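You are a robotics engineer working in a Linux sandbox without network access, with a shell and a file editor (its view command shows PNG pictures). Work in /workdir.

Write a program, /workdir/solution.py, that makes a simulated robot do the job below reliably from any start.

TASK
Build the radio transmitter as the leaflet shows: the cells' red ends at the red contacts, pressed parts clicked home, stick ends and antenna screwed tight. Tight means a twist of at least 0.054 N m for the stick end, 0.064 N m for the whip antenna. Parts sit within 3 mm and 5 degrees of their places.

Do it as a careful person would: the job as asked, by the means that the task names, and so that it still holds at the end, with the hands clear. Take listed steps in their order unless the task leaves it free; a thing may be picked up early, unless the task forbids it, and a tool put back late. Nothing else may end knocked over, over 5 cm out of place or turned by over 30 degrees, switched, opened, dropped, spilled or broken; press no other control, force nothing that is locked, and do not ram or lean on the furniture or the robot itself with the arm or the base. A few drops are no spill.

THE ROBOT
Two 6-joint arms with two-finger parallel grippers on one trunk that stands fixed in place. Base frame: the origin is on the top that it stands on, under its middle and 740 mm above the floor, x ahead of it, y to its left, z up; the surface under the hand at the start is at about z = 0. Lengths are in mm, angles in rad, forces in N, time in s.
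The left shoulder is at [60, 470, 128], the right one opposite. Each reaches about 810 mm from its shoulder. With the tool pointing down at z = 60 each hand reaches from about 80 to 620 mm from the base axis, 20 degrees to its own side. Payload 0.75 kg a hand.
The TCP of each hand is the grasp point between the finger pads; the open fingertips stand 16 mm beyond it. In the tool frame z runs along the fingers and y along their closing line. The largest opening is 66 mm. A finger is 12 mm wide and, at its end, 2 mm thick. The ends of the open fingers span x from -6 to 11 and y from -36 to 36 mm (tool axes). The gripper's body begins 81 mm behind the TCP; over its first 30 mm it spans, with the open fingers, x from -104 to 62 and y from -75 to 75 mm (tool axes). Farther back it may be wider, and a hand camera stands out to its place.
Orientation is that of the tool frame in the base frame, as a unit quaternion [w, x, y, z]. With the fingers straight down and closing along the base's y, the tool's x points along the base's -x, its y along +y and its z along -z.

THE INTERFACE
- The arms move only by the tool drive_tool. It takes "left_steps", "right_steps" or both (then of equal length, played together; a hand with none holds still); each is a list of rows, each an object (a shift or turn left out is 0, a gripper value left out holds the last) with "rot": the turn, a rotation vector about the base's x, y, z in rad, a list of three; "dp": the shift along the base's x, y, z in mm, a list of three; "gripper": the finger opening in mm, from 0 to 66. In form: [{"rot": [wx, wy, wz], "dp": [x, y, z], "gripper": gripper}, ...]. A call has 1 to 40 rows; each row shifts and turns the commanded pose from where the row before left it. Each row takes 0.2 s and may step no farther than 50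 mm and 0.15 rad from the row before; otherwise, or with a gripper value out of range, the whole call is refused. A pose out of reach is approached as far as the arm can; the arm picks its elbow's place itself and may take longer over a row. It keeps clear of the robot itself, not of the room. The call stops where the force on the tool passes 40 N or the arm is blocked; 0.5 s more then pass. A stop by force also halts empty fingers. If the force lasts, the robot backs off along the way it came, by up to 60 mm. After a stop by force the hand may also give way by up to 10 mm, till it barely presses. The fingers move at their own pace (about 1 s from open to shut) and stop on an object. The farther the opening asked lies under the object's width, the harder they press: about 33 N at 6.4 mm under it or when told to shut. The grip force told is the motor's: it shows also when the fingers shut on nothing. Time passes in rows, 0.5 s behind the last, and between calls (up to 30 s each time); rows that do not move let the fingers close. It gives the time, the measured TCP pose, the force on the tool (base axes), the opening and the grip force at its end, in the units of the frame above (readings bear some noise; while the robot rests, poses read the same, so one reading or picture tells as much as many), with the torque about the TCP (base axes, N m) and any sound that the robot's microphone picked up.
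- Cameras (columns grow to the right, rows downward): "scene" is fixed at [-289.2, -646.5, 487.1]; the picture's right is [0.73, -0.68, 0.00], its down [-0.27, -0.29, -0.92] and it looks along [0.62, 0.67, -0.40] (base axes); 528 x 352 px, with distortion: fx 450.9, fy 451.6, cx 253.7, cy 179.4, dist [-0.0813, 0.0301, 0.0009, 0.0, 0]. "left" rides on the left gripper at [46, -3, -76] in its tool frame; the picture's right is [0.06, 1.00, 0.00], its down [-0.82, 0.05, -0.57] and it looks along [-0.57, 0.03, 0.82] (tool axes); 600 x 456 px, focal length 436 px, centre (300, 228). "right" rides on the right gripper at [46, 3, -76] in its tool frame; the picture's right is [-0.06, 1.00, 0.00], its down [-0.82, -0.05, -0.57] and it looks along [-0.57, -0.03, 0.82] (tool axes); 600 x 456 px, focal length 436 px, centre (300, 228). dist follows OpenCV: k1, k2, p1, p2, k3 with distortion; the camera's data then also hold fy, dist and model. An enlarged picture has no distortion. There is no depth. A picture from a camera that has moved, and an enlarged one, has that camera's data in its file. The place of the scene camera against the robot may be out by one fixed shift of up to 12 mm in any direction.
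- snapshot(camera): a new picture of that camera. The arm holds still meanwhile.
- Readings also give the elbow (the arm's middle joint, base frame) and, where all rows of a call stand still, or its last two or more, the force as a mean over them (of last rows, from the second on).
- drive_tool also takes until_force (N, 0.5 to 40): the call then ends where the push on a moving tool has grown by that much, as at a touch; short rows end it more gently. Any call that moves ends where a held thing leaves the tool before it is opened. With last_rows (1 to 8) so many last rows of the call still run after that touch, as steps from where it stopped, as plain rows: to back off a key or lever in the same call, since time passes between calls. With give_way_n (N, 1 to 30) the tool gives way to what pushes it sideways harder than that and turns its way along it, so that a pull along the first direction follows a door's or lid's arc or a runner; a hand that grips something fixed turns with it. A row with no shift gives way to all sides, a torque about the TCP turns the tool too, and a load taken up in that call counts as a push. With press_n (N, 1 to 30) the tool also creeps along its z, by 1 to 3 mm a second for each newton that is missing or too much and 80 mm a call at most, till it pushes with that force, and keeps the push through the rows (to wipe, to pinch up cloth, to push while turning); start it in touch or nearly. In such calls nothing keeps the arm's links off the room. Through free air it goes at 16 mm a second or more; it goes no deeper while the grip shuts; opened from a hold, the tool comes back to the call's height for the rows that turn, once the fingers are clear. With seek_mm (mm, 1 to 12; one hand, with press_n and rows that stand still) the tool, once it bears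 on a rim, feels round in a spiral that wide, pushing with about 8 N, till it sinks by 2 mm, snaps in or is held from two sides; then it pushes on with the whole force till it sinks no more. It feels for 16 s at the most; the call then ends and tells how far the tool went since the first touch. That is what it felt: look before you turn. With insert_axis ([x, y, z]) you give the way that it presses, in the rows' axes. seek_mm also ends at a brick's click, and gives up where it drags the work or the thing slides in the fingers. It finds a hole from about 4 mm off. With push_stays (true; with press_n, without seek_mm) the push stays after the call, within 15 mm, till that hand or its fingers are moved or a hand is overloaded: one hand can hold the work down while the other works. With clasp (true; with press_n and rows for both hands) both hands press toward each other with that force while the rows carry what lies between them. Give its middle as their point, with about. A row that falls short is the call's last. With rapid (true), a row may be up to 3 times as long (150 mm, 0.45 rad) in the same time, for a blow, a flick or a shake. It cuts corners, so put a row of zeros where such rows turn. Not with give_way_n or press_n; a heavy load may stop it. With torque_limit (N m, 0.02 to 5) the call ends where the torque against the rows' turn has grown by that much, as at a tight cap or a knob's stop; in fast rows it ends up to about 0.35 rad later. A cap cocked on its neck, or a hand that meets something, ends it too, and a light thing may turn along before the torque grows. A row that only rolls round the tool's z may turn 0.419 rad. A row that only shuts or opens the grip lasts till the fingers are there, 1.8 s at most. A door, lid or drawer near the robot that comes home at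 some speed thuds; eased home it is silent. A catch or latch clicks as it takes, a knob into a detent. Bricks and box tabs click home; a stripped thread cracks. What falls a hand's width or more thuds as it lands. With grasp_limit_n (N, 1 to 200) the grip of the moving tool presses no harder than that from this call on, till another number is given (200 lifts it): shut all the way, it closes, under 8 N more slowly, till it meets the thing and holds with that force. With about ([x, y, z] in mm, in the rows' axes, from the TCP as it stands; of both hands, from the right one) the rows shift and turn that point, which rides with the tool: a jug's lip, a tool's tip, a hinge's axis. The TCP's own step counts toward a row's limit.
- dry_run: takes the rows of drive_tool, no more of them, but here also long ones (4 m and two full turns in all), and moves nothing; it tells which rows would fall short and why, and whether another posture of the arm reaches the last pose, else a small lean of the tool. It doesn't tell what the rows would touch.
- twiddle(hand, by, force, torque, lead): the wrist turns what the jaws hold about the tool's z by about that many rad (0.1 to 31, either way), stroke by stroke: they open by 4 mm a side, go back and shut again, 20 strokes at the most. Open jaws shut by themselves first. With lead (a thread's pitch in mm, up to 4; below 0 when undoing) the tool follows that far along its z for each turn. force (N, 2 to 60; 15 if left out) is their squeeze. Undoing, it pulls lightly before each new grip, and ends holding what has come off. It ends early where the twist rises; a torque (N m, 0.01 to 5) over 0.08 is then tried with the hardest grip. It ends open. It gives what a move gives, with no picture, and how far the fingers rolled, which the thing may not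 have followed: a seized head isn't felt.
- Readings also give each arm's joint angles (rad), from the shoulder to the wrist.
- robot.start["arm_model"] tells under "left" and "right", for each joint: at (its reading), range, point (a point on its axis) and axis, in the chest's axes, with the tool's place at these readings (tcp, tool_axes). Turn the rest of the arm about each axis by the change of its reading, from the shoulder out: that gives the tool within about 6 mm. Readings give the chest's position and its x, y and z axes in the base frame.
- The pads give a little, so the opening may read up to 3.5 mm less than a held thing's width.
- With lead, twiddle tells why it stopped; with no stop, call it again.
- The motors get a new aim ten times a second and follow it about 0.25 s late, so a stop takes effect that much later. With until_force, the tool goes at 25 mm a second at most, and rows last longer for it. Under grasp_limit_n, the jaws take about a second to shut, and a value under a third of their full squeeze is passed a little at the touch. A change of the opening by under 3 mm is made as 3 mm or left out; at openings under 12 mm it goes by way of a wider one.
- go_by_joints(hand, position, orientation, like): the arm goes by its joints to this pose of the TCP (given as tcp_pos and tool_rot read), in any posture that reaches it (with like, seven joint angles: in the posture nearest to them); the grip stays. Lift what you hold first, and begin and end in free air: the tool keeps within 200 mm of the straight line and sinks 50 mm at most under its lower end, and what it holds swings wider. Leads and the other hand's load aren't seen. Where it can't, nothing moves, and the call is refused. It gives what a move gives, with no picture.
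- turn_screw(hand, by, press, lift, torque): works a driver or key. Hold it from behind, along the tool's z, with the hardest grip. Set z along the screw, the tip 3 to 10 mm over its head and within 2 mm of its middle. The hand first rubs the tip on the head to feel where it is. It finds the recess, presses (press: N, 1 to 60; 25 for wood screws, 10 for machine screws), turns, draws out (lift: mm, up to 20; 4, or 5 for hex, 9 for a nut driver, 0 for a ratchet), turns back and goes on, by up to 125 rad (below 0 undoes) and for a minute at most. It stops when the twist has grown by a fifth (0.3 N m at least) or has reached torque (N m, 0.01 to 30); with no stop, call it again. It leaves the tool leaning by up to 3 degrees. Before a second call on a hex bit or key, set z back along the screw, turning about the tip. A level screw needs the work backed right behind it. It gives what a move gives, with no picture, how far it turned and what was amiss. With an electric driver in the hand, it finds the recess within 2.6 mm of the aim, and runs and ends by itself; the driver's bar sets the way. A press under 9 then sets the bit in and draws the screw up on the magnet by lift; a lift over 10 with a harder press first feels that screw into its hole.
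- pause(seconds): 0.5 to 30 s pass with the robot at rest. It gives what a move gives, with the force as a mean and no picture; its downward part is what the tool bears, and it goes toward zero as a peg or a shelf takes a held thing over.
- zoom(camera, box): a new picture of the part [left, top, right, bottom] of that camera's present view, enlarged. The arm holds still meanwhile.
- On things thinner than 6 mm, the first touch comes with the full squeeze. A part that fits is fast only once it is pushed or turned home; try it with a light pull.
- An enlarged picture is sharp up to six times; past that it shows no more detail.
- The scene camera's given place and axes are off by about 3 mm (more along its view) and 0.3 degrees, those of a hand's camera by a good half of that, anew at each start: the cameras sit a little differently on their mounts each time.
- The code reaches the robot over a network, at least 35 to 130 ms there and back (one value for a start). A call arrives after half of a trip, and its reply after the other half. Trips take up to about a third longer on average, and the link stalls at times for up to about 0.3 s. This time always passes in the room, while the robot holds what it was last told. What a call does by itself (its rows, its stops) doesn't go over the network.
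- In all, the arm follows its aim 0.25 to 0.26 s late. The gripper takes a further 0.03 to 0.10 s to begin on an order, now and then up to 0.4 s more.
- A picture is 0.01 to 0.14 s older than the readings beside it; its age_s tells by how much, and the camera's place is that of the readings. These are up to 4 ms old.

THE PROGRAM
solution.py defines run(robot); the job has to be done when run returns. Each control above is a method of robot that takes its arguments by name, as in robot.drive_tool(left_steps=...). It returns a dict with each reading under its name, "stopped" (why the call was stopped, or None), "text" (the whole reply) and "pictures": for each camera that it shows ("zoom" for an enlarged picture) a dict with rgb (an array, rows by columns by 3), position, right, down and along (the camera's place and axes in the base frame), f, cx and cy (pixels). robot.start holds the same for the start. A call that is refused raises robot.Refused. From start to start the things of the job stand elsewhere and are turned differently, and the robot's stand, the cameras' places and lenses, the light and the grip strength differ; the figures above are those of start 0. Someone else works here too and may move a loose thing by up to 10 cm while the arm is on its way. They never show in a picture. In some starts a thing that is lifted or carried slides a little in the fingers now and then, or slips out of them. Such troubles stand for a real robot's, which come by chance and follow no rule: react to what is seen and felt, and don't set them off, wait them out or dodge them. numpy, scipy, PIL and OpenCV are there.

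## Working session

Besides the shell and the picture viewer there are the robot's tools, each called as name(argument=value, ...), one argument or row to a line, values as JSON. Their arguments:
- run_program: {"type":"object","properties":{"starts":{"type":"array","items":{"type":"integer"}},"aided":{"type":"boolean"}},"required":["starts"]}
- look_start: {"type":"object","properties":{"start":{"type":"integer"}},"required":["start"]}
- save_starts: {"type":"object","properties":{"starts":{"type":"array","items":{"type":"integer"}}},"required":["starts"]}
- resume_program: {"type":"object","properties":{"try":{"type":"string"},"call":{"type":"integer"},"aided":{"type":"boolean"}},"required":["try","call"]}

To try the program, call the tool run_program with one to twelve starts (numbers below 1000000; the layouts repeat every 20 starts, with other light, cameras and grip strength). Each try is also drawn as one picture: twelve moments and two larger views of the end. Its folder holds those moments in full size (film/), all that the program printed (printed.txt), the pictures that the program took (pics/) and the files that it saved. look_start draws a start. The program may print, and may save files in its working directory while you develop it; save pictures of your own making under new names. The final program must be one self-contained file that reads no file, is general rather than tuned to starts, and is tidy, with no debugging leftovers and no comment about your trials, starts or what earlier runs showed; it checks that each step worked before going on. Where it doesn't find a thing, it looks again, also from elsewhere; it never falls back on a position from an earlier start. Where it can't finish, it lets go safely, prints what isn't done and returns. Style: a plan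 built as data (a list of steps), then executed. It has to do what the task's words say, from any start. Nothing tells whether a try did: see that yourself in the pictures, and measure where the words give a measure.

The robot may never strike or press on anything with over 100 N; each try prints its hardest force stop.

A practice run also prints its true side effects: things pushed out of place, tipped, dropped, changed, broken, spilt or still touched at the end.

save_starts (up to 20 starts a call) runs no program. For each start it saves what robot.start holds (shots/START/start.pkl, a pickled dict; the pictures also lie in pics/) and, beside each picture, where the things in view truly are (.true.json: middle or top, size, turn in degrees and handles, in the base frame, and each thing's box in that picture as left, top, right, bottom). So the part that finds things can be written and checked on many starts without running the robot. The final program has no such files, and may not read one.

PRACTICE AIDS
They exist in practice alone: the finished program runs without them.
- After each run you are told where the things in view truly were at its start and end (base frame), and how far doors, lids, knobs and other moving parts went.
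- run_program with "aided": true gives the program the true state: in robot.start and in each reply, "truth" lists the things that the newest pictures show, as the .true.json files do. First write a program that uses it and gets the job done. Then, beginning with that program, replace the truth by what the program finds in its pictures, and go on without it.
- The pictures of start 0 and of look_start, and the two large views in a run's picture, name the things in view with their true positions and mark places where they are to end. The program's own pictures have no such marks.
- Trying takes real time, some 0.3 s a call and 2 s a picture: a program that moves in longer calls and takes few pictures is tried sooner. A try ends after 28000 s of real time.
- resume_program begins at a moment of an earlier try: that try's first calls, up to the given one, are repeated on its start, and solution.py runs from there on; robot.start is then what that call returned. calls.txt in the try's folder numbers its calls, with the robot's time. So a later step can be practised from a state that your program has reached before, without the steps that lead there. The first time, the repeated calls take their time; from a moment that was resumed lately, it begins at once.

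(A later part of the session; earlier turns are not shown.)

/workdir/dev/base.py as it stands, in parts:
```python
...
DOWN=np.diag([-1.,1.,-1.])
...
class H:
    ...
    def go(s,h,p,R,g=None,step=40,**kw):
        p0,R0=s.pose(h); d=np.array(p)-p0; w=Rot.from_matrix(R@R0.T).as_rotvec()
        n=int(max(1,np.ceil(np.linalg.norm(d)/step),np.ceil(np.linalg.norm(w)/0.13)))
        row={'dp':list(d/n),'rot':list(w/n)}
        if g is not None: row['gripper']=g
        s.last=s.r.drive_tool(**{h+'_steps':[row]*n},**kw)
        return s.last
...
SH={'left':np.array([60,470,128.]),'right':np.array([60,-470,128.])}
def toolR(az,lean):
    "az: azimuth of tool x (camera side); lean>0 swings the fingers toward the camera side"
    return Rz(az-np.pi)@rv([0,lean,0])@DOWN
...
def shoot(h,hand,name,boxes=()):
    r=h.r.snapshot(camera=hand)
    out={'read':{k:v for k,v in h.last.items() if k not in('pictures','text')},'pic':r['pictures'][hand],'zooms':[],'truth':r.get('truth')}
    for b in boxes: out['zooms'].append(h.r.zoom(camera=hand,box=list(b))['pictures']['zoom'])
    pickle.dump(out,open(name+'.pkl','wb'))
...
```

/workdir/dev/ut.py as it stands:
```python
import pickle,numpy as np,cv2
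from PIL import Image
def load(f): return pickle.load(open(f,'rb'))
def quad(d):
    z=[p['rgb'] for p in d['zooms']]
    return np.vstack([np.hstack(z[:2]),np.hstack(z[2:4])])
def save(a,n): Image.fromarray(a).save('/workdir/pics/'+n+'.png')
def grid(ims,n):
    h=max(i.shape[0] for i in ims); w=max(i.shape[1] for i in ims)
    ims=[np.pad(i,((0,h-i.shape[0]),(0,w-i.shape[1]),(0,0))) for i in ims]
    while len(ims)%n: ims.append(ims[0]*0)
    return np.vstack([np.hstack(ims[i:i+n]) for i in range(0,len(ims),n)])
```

View /workdir/pics/a.png

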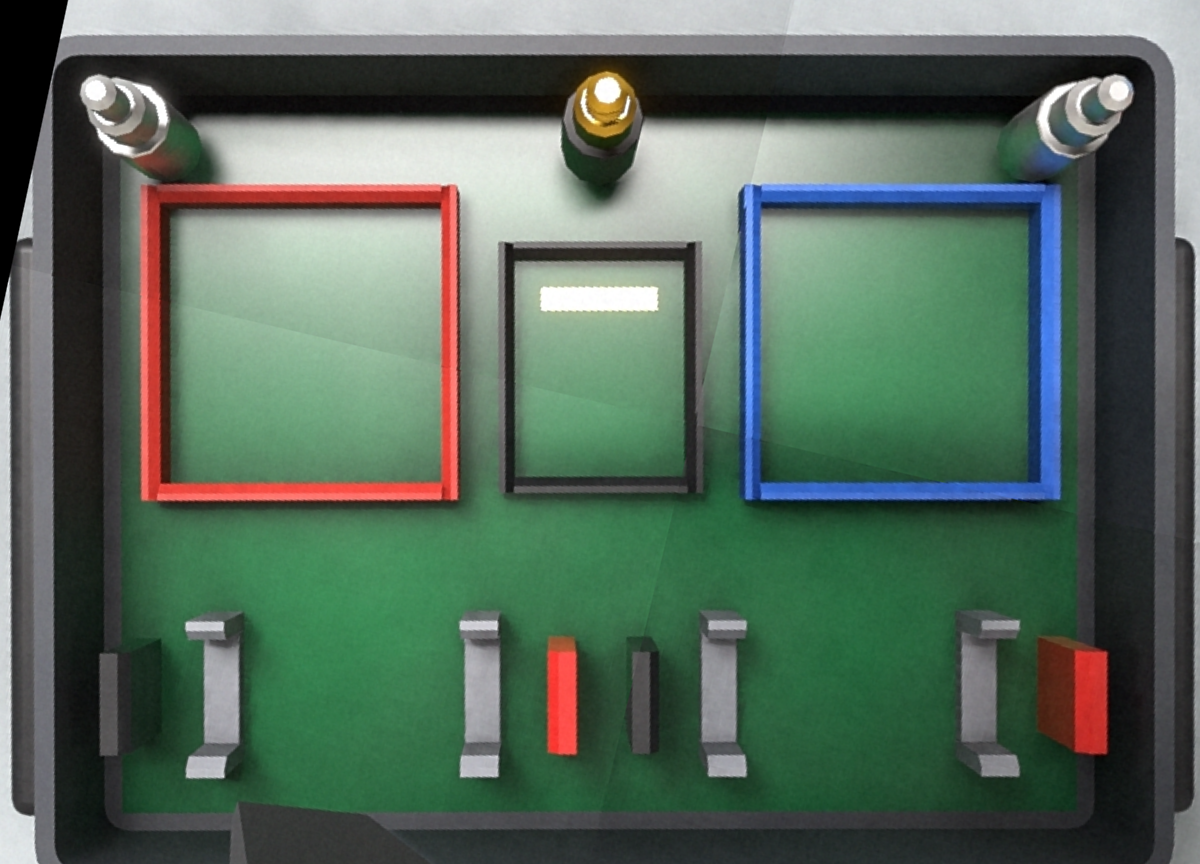

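```bash
cd /workdir/dev; cat > geom.py <<'E'
import math

import cv2
import numpy as np
from scipy.optimize import least_squares
from scipy.spatial import ConvexHull
from scipy.spatial.transform import Rotation

# ---------------------------------------------------------------- poses

X, Y, Z = np.eye(3)


def rot(vector):
    return Rotation.from_rotvec(np.asarray(vector, float)).as_matrix()


def rotvec(matrix):
    return Rotation.from_matrix(matrix).as_rotvec()


def pose(position=(0, 0, 0), turn=None):
    out = np.eye(4)
    out[:3, 3] = position
    if turn is not None:
        out[:3, :3] = turn
    return out


def flat(x, y, z=0.0, yaw=0.0):
    return pose((x, y, z), rot(Z * yaw))


def inv(t):
    return pose(-t[:3, :3].T @ t[:3, 3], t[:3, :3].T)


def apply(t, points):
    return np.asarray(points, float) @ t[:3, :3].T + t[:3, 3]


def nudge(t, step):
    """The pose t shifted by step[:3] and turned by step[3:] about its own origin."""
    return pose(t[:3, 3] + step[:3], rot(step[3:]) @ t[:3, :3])


def offset(a, b):
    """The step that nudges a to b."""
    return np.r_[b[:3, 3] - a[:3, 3], rotvec(b[:3, :3] @ a[:3, :3].T)]


def norm(v):
    return float(np.linalg.norm(v))


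def unit(v):
    return np.asarray(v, float) / max(norm(v), 1e-9)


def wrap(angle, period=2 * math.pi):
    return (angle + period / 2) % period - period / 2


def heading(v):
    return math.atan2(v[1], v[0])


def swing(a, b):
    """The smallest rotation that takes direction a to direction b."""
    axis = np.cross(unit(a), unit(b))
    return rot(unit(axis) * math.atan2(norm(axis), float(unit(a) @ unit(b))))


# ---------------------------------------------------------------- shapes


class Solid:
    """A convex piece of one paint. Its outline is what pictures are matched against."""

    def __init__(self, points, paint):
        self.points, self.paint = np.asarray(points, float), paint
        hull = ConvexHull(self.points)
        normals = hull.equations[:, :3]
        self.planes = np.unique(hull.equations.round(5), axis=0)
        face, corner = np.nonzero(hull.neighbors > np.arange(len(normals))[:, None])
        other = hull.neighbors[face, corner]
        bent = np.einsum("ij,ij->i", normals[face], normals[other]) < 0.99995
        face, corner, other = face[bent], corner[bent], other[bent]
        self.a = self.points[hull.simplices[face, (corner + 1) % 3]]
        self.b = self.points[hull.simplices[face, (corner + 2) % 3]]
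        self.sides = normals[face], normals[other]
        self.centre = (self.points.min(0) + self.points.max(0)) / 2
        self.radius = np.linalg.norm(self.points - self.centre, axis=1).max()

    def moved(self, t):
        return Solid(apply(t, self.points), self.paint)

    def depth(self, eye, rays):
        """How far each unit ray from the eye runs before it enters the piece."""
        out = np.full(len(rays), np.inf)
        to = self.centre - eye
        near = np.nonzero(to @ to - (rays @ to) ** 2 < self.radius ** 2)[0]
        if len(near):
            slope = rays[near] @ self.planes[:, :3].T
            t = -(self.planes[:, :3] @ eye + self.planes[:, 3]) / np.where(slope == 0, 1e-12, slope)
            enter = np.where(slope < 0, t, -np.inf).max(1)
            leave = np.where(slope < 0, np.inf, t).min(1)
            out[near] = np.where((enter < leave) & (enter > 0), enter, np.inf)
        return out


def slab(x, y, z, paint, corner=0.0):
    """A box over the ranges x, y and z, its upright edges rounded by corner."""
    ring = [(cx + corner * math.cos(a), cy + corner * math.sin(a))
            for k, (cx, cy) in enumerate([(x[1] - corner, y[1] - corner), (x[0] + corner, y[1] - corner),
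                                          (x[0] + corner, y[0] + corner), (x[1] - corner, y[0] + corner)])
            for a in (k + np.linspace(0, 1, 5 if corner else 1)) * math.pi / 2]
    return Solid([(px, py, pz) for px, py in ring for pz in z], paint)


def lathe(profile, paint, at=(0, 0), sides=32):
    """An upright round piece; the profile lists (radius, height)."""
    angles = np.arange(sides) * 2 * math.pi / sides
    return Solid([(at[0] + r * math.cos(a), at[1] + r * math.sin(a), z) for r, z in profile for a in angles], paint)


def bar(profile, span, paint, place=None):
    """A profile of (x, z) drawn out along y, then placed."""
    points = [(x, y, z) for x, z in profile for y in span]
    return Solid(points if place is None else apply(place, points), paint)


def fence(centre, inner, wall, z, lead, paint):
    """Four walls round a pocket of half sizes inner, their top inner edges bevelled by lead."""
    walls = []
    for k in range(4):
        near, half = inner[k % 2], inner[1 - k % 2] + wall
        profile = [(near, z[0]), (near + wall, z[0]), (near + wall, z[1]), (near + lead[0], z[1]),
                   (near, z[1] - lead[1])]
        walls.append(bar(profile, (-half, half), paint, flat(*centre, 0, k * math.pi / 2)))
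    return walls
E
cat > fit.py <<'E'
from geom import *

# ---------------------------------------------------------------- matching shapes to pictures

HUES = {"red": (1, -.6, -.4), "blue": (-.7, -.3, 1), "green": (-.6, 1, -.4), "yellow": (.55, .45, -1),
        "orange": (1, -.1, -.9)}


def tone(paint, rgb):
    """How much colours look like a paint; only differences of it mean anything."""
    light = rgb.mean(-1) + 12
    if paint in HUES:
        return np.clip(rgb @ np.array(HUES[paint], np.float32) / light, -0.2, 1.0)
    return {"black": -0.6, "white": 0.6}.get(paint, 0.0) * np.log(light)


class Picture:
    def __init__(self, data, balance=(1, 1, 1)):
        self.rgb = cv2.GaussianBlur(data["rgb"].astype(np.float32) * np.float32(balance), (0, 0), 0.8)
        self.f, self.middle = data["f"], np.array([data["cx"], data["cy"]])
        self.size = np.array(self.rgb.shape[1::-1])

    def project(self, points):
        """Pixels of points given in the camera's frame."""
        return self.f * points[..., :2] / np.maximum(points[..., 2:], 1.0) + self.middle

    def rays(self, pixels):
        pixels = np.asarray(pixels, float)
        rays = np.concatenate([(pixels - self.middle) / self.f, np.ones(pixels.shape[:-1] + (1,))], -1)
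        return rays / np.linalg.norm(rays, axis=-1, keepdims=True)

    def colours(self, pixels):
        return cv2.remap(self.rgb, np.float32(pixels - 0.5), None, cv2.INTER_LINEAR, borderMode=cv2.BORDER_REPLICATE)


def first_hits(solids, at, rays):
    """Index and distance of the piece that each camera ray meets first (-1: none)."""
    eye = inv(at)[:3, 3]
    depths = np.array([s.depth(eye, rays @ at[:3, :3]) for s in solids])
    return np.where(np.isfinite(depths.min(0)), depths.argmin(0), -1), depths.min(0)


def outline(solids, at, picture, blinds=(), spacing=7.0):
    """Visible outline points of a shape posed at `at` in the camera's frame.

    Gives the points, their outward directions in the picture, and the paints inside and outside.
    blinds lists (solids, pose) of other things that may stand in the way.
    """
    eye = inv(at)[:3, 3]
    points, normals, owners = [], [], []
    for k, s in enumerate(solids):
        if s.paint == "blind":
            continue
        facing = [np.einsum("ij,ij->i", side, eye - s.a) > 0 for side in s.sides]
        a, b = s.a[facing[0] != facing[1]], s.b[facing[0] != facing[1]]
        pa, pb = picture.project(apply(at, a)), picture.project(apply(at, b))
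        length = np.minimum(np.linalg.norm(pb - pa, axis=1), 4000) + 1e-6
        ends = np.cumsum(length)
        along = np.arange(spacing / 2, length.sum(), spacing)
        e = np.searchsorted(ends, along)
        share = ((along - ends[e]) / length[e] + 1)[:, None]
        normal = (pb - pa)[e][:, ::-1] * (1, -1)
        normal /= np.linalg.norm(normal, axis=1, keepdims=True) + 1e-9
        outward = np.einsum("ij,ij->i", normal, pa[e] - picture.project(apply(at, s.centre)))
        points.append(a[e] + (b - a)[e] * share)
        normals.append(normal * np.sign(outward)[:, None])
        owners.append(np.full(len(e), k))
    points, normals, owners = map(np.concatenate, (points, normals, owners))
    seen = apply(at, points)
    pixels = picture.project(seen)
    keep = (seen[:, 2] > 20) & np.all((pixels > 6) & (pixels < picture.size - 6), axis=1)
    points, normals, owners, pixels, seen = (v[keep] for v in (points, normals, owners, pixels, seen))
    far = np.linalg.norm(seen, axis=1)
    rays = picture.rays(pixels[None] + np.array([-0.3, 0.3, -2.0, 2.0])[:, None, None] * normals).reshape(-1, 3)
    hits = first_hits(solids, at, rays)[0].reshape(4, -1)
    paints = np.array([s.paint for s in solids] + ["none"])[hits]
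    keep = (hits[0] == owners) & (paints[0] == paints[2]) & (paints[1] == paints[3])
    keep &= (paints[0] != paints[1]) & (paints[1] != "blind")
    for others, where in blinds:
        keep &= np.all(first_hits(others, where, rays[2 * len(far):])[1].reshape(2, -1) > far - 1, axis=0)
    return points[keep], normals[keep], paints[0][keep], paints[1][keep]


def match(picture, pixels, normals, inside, outside, reach):
    """The edge that suits each outline point best within reach: its distance in pixels and its strength."""
    step = max(1.0, reach / 24)
    count = int(reach / step) + 4
    along = np.arange(-count, count + 1) * step
    grid = pixels[:, None] + along[None, :, None] * normals[:, None]
    beside = normals[:, None, ::-1] * (1.2, -1.2)
    colours = (picture.colours(grid) + picture.colours(grid + beside) + picture.colours(grid - beside)) / 3
    change = np.linalg.norm(colours[:, 2:] - colours[:, :-2], axis=2)
    before, here, after = change[:, :-2], change[:, 1:-1], change[:, 2:]
    strength = np.zeros_like(here)
    for paints, sign in ((inside, 1), (outside, -1)):
        for paint in set(paints):
            rows = paints == paint
            if paint == "steel":
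                tones = tone("white", colours[rows])
                strength[rows] += np.abs(tones[:, :-4] - tones[:, 4:]) * (2 if sign > 0 else 0.5)
            else:
                tones = tone(paint, colours[rows])
                strength[rows] += sign * (tones[:, :-4] - tones[:, 4:])
    strength = np.where((here >= before) & (here > after) & (here > 3), np.clip(strength, 0, 0.8), 0)
    best = (np.sqrt(strength) * np.exp(-(along[2:-2] / reach) ** 2)).argmax(1)
    pick = np.arange(len(best)), best
    bend = np.minimum(before[pick] + after[pick] - 2 * here[pick], -1e-6)
    fine = np.clip(0.5 * (before[pick] - after[pick]) / bend, -0.5, 0.5)
    return along[2:-2][best] + fine * step, strength[pick]


def spread(shift, turn):
    """Weights that hold a pose to within shift (mm) and turn (degrees), each one number or three."""
    return np.diag(1 / np.r_[np.ones(3) * shift, np.radians(np.ones(3) * turn)] ** 2)


class Fit:
    """A shape's pose in the camera's frame, with how much of its outline the pictures bear out."""

    def __init__(self, at, share, count, weights):
        self.at, self.share, self.count, self.weights = at, share, count, weights


def fit_shape(solids, guess, pictures, doubt=4.0, prior=None, blinds=(), spacing=7.0):
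    """Moves a shape from the guess till its outline lies on the pictures' edges.

    doubt: how far off the guess may be, in mm. prior: (pose, weights) in the camera's frame.
    """
    at = guess
    anchor, hold = prior or (guess, spread(15, 10))
    share, count, weights = 0.0, 0, hold
    for stage in range(12):
        distance = max(norm(apply(at, solids[0].centre)), 40)
        reaches = [max(2.5, doubt * 0.55 ** stage * p.f / distance) for p in pictures]
        rows = []
        for picture, reach in zip(pictures, reaches):
            points, normals, inside, outside = outline(solids, at, picture, blinds, spacing * (1 if reach < 6 else 1.5))
            if len(points):
                pixels = picture.project(apply(at, points))
                shift, strength = match(picture, pixels, normals, inside, outside, reach)
                edge = (pixels + shift[:, None] * normals - picture.middle) / picture.f
                rows.append(np.c_[points, normals, edge, np.minimum(strength / 0.3, 1) * (strength > 0.04),
                                  np.tile([picture.f, reach], (len(points), 1))])
        if not rows or sum(map(len, rows)) < 8:
            return Fit(at, 0.0, 0, hold)
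        rows = np.vstack(rows)
        points, normals, edge, trust, f, reach = rows[:, :3], rows[:, 3:5], rows[:, 5:7], *rows[:, 7:].T
        for scale in (1.0, 0.6, 0.4, 0.3):
            seen = apply(at, points)
            plane = seen[:, :2] / seen[:, 2:]
            miss = f * np.einsum("ij,ij->i", normals, edge - plane)
            slope = np.c_[normals, -np.einsum("ij,ij->i", normals, plane)] * (f / seen[:, 2])[:, None]
            jacobian = np.c_[slope, np.cross(seen - at[:3, 3], slope)]
            weight = trust / (1 + (miss / (reach * scale)) ** 2) ** 2 / (0.8 * reach) ** 2
            weights = jacobian.T @ (jacobian * weight[:, None]) + hold
            at = nudge(at, np.linalg.solve(weights, jacobian.T @ (weight * miss) + hold @ offset(at, anchor)))
        good = (trust > 0.15) & (np.abs(miss) < 1.0 + f / 1500)
        share, count = float(good.mean()), int(good.sum())
        if max(reaches) <= 2.5:
            break
    return Fit(at, share, count, weights)
E
cat > dbg.py <<'E'
from fit import *
from ut import *
def campose(p): return pose(p['position'],Rotation.from_matrix(np.array([p['right'],p['down'],p['along']]).T).as_matrix())
def overlay(solids,at,pic,blinds=(),scale=1,im=None,spacing=5):
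    if im is None:
        im=np.clip(pic.rgb,0,255).astype(np.uint8); im=cv2.resize(im,None,fx=scale,fy=scale,interpolation=cv2.INTER_CUBIC)
    P,N,a,b=outline(solids,at,pic,blinds,spacing)
    if len(P)==0: return im
    px=pic.project(apply(at,P)); sh,st=match(pic,px,N,a,b,2.5)
    for p,s,t in zip(px,sh,st):
        q=(p*scale-0.5).round().astype(int)
        cv2.circle(im,(int(q[0]),int(q[1])),1,(0,255,255) if (t>0.05 and abs(s)<1.3) else (255,0,255),-1)
    return im
def mosaic(d):
    z=d['zooms'][0]; return {'rgb':quad(d),'f':z['f'],'cx':z['cx'],'cy':z['cy']}
def tune(make,par,views,free=None,iters=6,reach0=8,sig=3.0,log=True):
    """views: list of [at, pics, blinds]; refines the parameters of a shape together with the poses"""
    par=dict(par); free=free or list(par)
    for it in range(iters):
        reach=max(2.5,reach0*0.7**it); S=make(par); eps=0.02
        Sd=[make({**par,k:par[k]+eps}) for k in free]
        n=len(free); H=np.zeros((n+6*len(views),)*2); g=np.zeros(len(H)); H[:n,:n]=np.eye(n)/sig**2; allm=[]
        for vi,v in enumerate(views):
            at=v[0]; idx=np.r_[np.arange(n),n+6*vi+np.arange(6)]; H[idx[n:],idx[n:]]+=np.diag(spread(10,5))
            for pic in v[1]:
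                P,N,a,b=outline(S,at,pic,v[2],4)
                if len(P)<3: continue
                seen=apply(at,P); px=pic.project(seen); sh,st=match(pic,px,N,a,b,reach)
                # parameter derivative: nearest edge of the owning piece
                dP=np.zeros((n,len(P),3)); bestd=np.full(len(P),1e9)
                for k,s in enumerate(S):
                    near=np.nonzero(np.linalg.norm(P-s.centre,axis=1)<s.radius+.01)[0]
                    if not len(near): continue
                    e=s.b-s.a; t=np.clip(np.einsum('pej,ej->pe',P[near,None]-s.a,e)/(e*e).sum(1),0,1)
                    dd=np.linalg.norm(P[near,None]-s.a-t[...,None]*e,axis=2); j=dd.argmin(1); dm=dd.min(1)+(a[near]!=s.paint)
                    ok=dm<np.minimum(bestd[near],1e-3); 
                    if not ok.any(): continue
                    ia=np.linalg.norm(s.a[j[ok],None]-s.points,axis=2).argmin(1); ib=np.linalg.norm(s.b[j[ok],None]-s.points,axis=2).argmin(1)
                    tt=t[np.arange(len(near)),j][ok][:,None]; bestd[near[ok]]=dm[ok]
                    for m in range(n):
                        D=(Sd[m][k].points-s.points)/eps; dP[m,near[ok]]=D[ia]*(1-tt)+D[ib]*tt
                plane=seen[:,:2]/seen[:,2:]; slope=np.c_[N,-(N*plane).sum(1)]*(pic.f/seen[:,2])[:,None]
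                J=np.c_[np.einsum('mpj,pj->pm',dP@at[:3,:3].T,slope),slope,np.cross(seen-at[:3,3],slope)]
                w=np.minimum(st/.3,1)*(st>.04)/(1+(sh/(reach*.4))**2)**2
                H[np.ix_(idx,idx)]+=J.T@(J*w[:,None]); g[idx]+=J.T@(w*sh); allm.append(np.where(st>.04,sh,9))
        x=np.linalg.solve(H,g)
        for m,k in enumerate(free): par[k]+=x[m]
        for vi,v in enumerate(views): v[0]=nudge(v[0],x[n+6*vi:n+6*vi+6])
    allm=np.abs(np.concatenate(allm)); sd=np.sqrt(np.diag(np.linalg.inv(H)))[:n]
    if log: print('inl',(allm<1).mean().round(2),'med',np.median(allm).round(2),', '.join(f'{k}={par[k]:.2f}'+('?' if s>.3 else '') for k,s in zip(free,sd)))
    return par
E
cat > m_case.py <<'E'
from dbg import *
def make(p):
    globals().update(p)
    S=[slab((-bx,bx),(-by,by),(3,zb),'green')]
    S+=fence((-50,yg),(fi,fi),fw,(zb,zf),(1.5,2.5),'red')+fence((50,yg),(fi,fi),fw,(zb,zf),(1.5,2.5),'blue')
    S+=fence((0,ym),(mx,my),mw,(zb,zm),(1.5,2.5),'black')
    for k,(n,h) in enumerate([(X0,Y0),(Y0,X0)]*2):
        S.append(bar([(n-wt,3),(n,3),(n,zr),(n-wt,zr)],(-h+8,h-8),'black',flat(0,0,0,k*math.pi/2)))
    for sx in(-1,1):
        S.append(slab(sorted((sx*X0,sx*(X0+6))),(-50,42),(0,zr-2),'blind'))
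        for sy in(-1,1): S.append(slab(sorted((sx*(X0-8),sx*X0)),sorted((sy*(Y0-8),sy*Y0)),(0,zr),'blind'))
        S.append(lathe([(5.5,zb),(5.5,zr)],'blind',(sx*xs,ys),12))
        S.append(lathe([(4,zr),(4,zr+5)],'blind',(sx*xs,ys),12))
        S.append(lathe([(rs,zr),(rs,zs-1),(rs-1,zs)],'steel',(sx*xs,ys),24))
        for sd,pt in((1,'red'),(-1,'black')):
            S.append(bar([(cn,zb),(cn+ct,zb),(cn+ct,zc),(cn+ct-1,zc),(cn,zc-cl)],(-cw,cw),pt,flat(sx*xc,yc,0,0 if sd>0 else math.pi)))
            for sy in(-1,1):
                S.append(bar([(kn,zb),(kn+kt,zb),(kn+kt,zk),(kn+kt-1,zk),(kn,zk-3)],(-kw,kw),'grey',flat(sx*xc+sd*kx,yc,0,sy*math.pi/2)))
            S.append(slab((sx*xc+sd*kx-kw,sx*xc+sd*kx+kw),(yc-kn,yc+kn),(zb,zkb),'grey'))
    S.append(lathe([(6,zb),(6,zr)],'blind',(0,ya),12))
    S.append(lathe([(ra,zr),(ra,za0)],'yellow',(0,ya),24))
    S.append(lathe([(rb,za0),(rb,za-1),(rb-1,za)],'yellow',(0,ya),24))
    S.append(slab((-10,10),(21,26),(zb,zb+.3),'blind'))
    return S
par=dict(bx=82,by=60,zb=6,yg=15,fi=23.4,fw=3,zf=12,ym=11,mx=14.4,my=18.4,mw=2.5,zm=11,X0=88,Y0=66,wt=3,zr=28,xs=75,ys=50,rs=3,zs=40,cn=33.5,ct=3,zc=22,cl=3,cw=8,xc=40.5,yc=-44,kn=9.5,kt=3,zk=18,kw=3,kx=22,zkb=8,ya=50,ra=4.5,za0=33,rb=3,za=41)
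fing=[Solid([(-8,s*30,19),(14,s*30,19),(-8,s*40,19),(14,s*40,19),(-25,s*30,-50),(28,s*30,-50),(-25,s*75,-50),(28,s*75,-50)],'blind') for s in(-1,1)]
def tool_in_cam(d,h):
    r=d['read']; q=r[h+'_tool_rot']; return inv(campose(d['pic']))@pose(r[h+'_tcp_pos'],Rotation.from_quat(q[1:]+q[:1]).as_matrix())
if __name__=='__main__':
    cams=load('cams0.pkl'); V=[]
    for k,(R,C) in cams.items():
        d=load(f'../runs/004_start0/case{k}.pkl'); V.append([pose(-R@C,R),[Picture(mosaic(d))],[(fing,tool_in_cam(d,'left'))]])
    for v in V: v[0]=fit_shape(make(par)[1:9],v[0],v[1],2,blinds=v[2]).at
    par=tune(make,par,V,free=['fi','fw','zb'],iters=3,reach0=4)
    par=tune(make,par,V,free=[k for k in par if k not in('zf','yg')],iters=8,reach0=12)
    pickle.dump((par,[v[0] for v in V]),open('case_par.pkl','wb'))
    save(np.vstack([overlay(make(par),V[i][0],V[i][1][0],V[i][2])[50:780] for i in (2,3)]),'a')
E
time python3 m_case.py
```

```text
inl 0.4 med 1.96 fi=23.37, fw=2.86, zb=4.98
inl 0.66 med 0.29 bx=81.90, by=61.25, zb=3.87, fi=23.41, fw=2.70, ym=11.01, mx=14.48, my=18.44, mw=1.54, zm=10.12, X0=87.84, Y0=67.78, wt=2.60, zr=27.90, xs=73.95, ys=49.03, rs=2.65, zs=40.48, cn=33.14, ct=4.44, zc=22.93, cl=1.76, cw=8.03, xc=42.02, yc=-42.91, kn=9.27, kt=3.23, zk=19.22, kw=2.93, kx=21.95, zkb=7.64, ya=49.02, ra=4.77, za0=32.45?, rb=3.05, za=40.32
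real	0m7.189s
user	0m9.673s
sys	0m0.216s
```

View /workdir/pics/a.png

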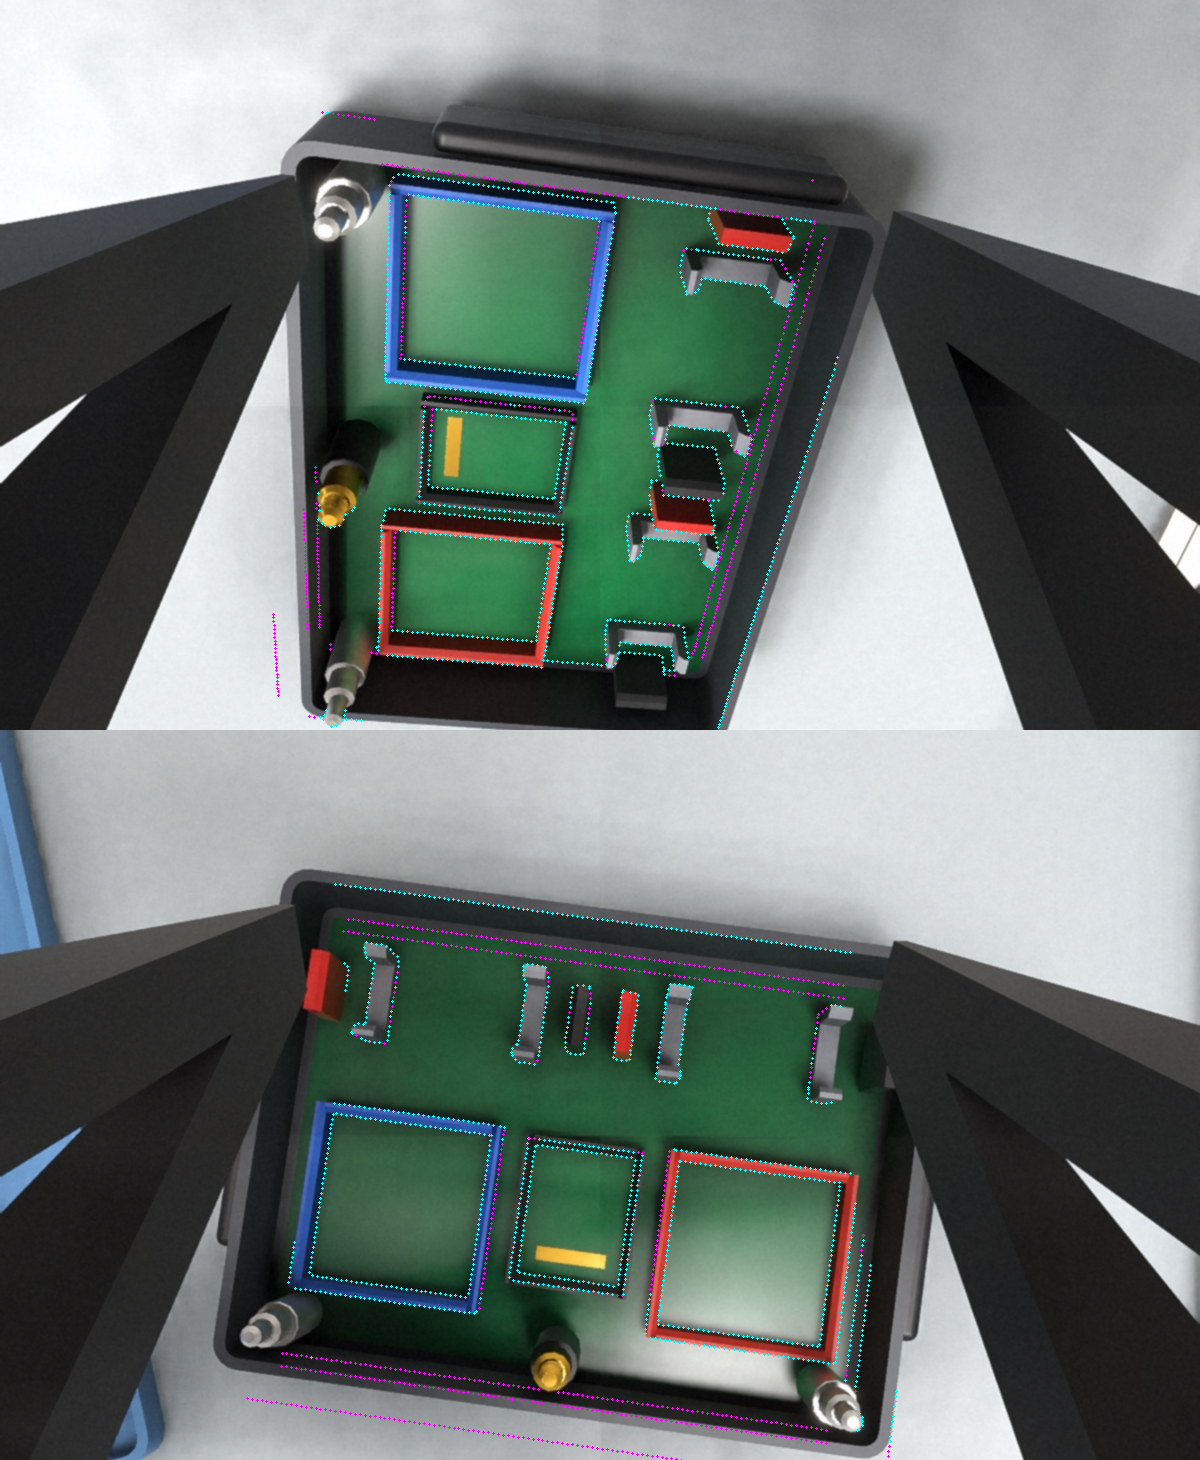

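```bash
cd /workdir/dev; cat > m_case2.py <<'E'
from m_case import *
par,ats=load('case_par.pkl'); cams=load('cams0.pkl'); V=[]
sh=pose((0,4.5,2.3))
for k,at in zip(cams,ats):
    d=load(f'../runs/004_start0/case{k}.pkl'); V.append([at@inv(sh),[Picture(mosaic(d))],[(fing,tool_in_cam(d,'left'))]])
for k in 'yg ym yc ys ya'.split(): par[k]+=4.5
for k in 'zb zf zm zr zs zc zk zkb za0 za'.split(): par[k]+=2.3
par.update(Y0=66,X0=88,by=60,mw=2.5,wt=3)
par=tune(make,par,V,free=[k for k in par if k not in('zs',)],iters=9,reach0=9)
pickle.dump((par,[v[0] for v in V]),open('case_par2.pkl','wb'))
save(np.vstack([overlay(make(par),V[i][0],V[i][1][0],V[i][2])[50:780] for i in (1,5)]),'a')
E
time python3 m_case2.py
```

```text
inl 0.83 med 0.19 bx=81.89, by=59.91, zb=6.45, yg=19.95, fi=23.41, fw=2.70, zf=14.56, ym=15.98, mx=14.50, my=18.48, mw=2.60, zm=11.48, X0=88.17, Y0=66.02, wt=2.06, zr=30.10, xs=73.97, ys=54.06, rs=2.76, cn=33.14, ct=4.44, zc=25.50, cl=1.71, cw=8.03, xc=42.01, yc=-37.95, kn=9.26, kt=3.24, zk=21.78, kw=2.93, kx=21.95, zkb=10.24, ya=54.02, ra=4.77, za0=35.09?, rb=3.08, za=42.93
real	0m6.890s
user	0m9.770s
sys	0m0.187s
```

View /workdir/pics/a.png

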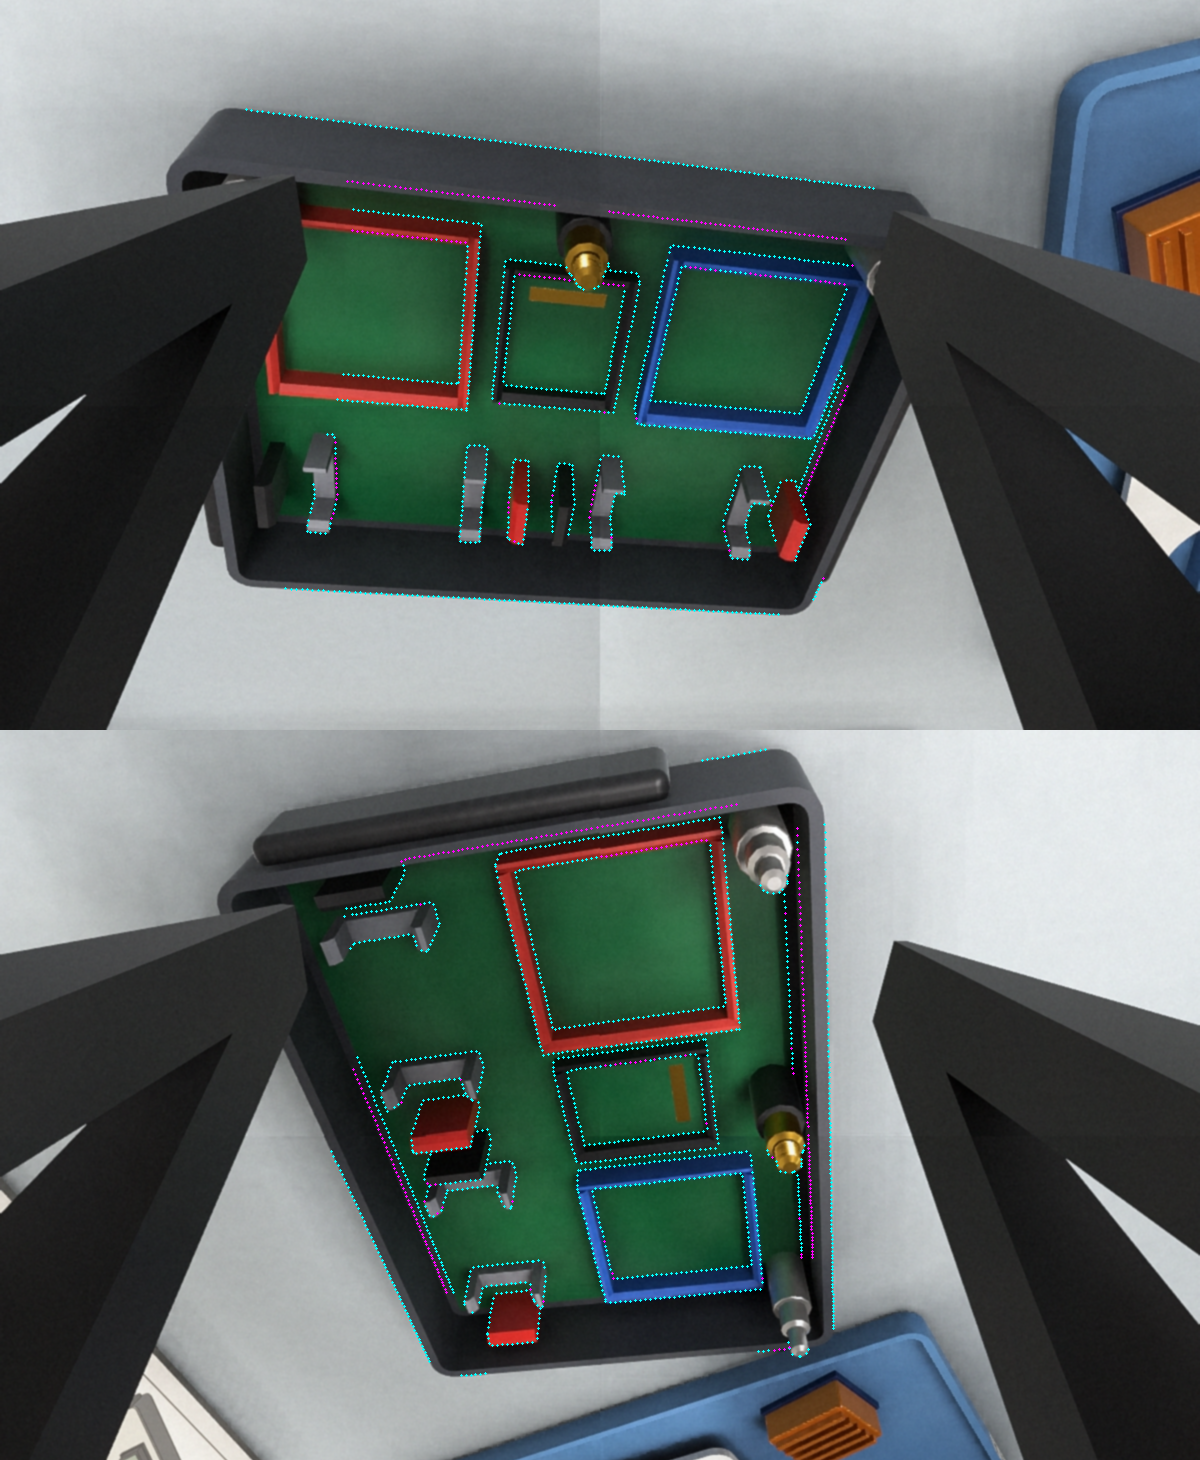

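```bash
cd /workdir; cat dev/base.py > solution.py; cat >> solution.py <<'E'
def run(robot):
    h=H(robot); T={t['name']:t for t in robot.start['truth']}
    c=np.array(T['transmitter case']['centre']); rng=np.random.default_rng(1)
    pickle.dump({k:v for k,v in robot.start.items() if k!='pictures'},open('start.pkl','wb'))
    for hand,other,sg in(('left','right',-1),('right','left',1)):
        h.go(other,[300,sg*330,280],DOWN)
        k=0; d=c-SH[hand]; back=np.arctan2(-d[1],-d[0])
        for i in range(60):
            az=back+rng.uniform(-2.0,2.0); lean=rng.choice([0,0,rng.uniform(-.2,.6)]); dist=rng.uniform(190,290)
            R=toolR(az,lean); p=c+np.r_[rng.uniform(-25,25,2),0]-(R@np.array([-0.47,0,0.88]))*dist-R@np.array([46,0,-76.])
            w=p-200*R[:,2]
            if np.linalg.norm(w-SH[hand])>592 or p[2]<85 or p[0]>c[0]+60: continue
            p0,R0=h.pose(hand)
            try: h.last=robot.go_by_joints(hand=hand,position=list(p),orientation=list(np.roll(Rot.from_matrix(R).as_quat(),1)))
            except robot.Refused as e: continue
            h.last=robot.pause(seconds=0.5)
            shoot(h,hand,f'k_{hand}{k:02d}'); k+=1
            if k>=22: break
        R=toolR(back,0); p=c+R[:,0]*30; p[2]=95
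        h.last=robot.go_by_joints(hand=hand,position=list(p),orientation=list(np.roll(Rot.from_matrix(R).as_quat(),1)))
        print(hand,'aim',p.round(1),h.last[hand+'_tcp_pos'])
        seq=[[0,0,0]]*2
        for a in np.eye(3): seq+=[list(a)]*4+[list(-a)]*4
        for k,dp in enumerate(seq):
            h.last=robot.drive_tool(**{hand+'_steps':[{'dp':dp}]})
            shoot(h,hand,f's_{hand}{k:02d}')
            print(dp,h.last[hand+'_tcp_pos'],h.last[hand+'_contact_force'],h.last['time'])
E
```

```text
(no output)
```

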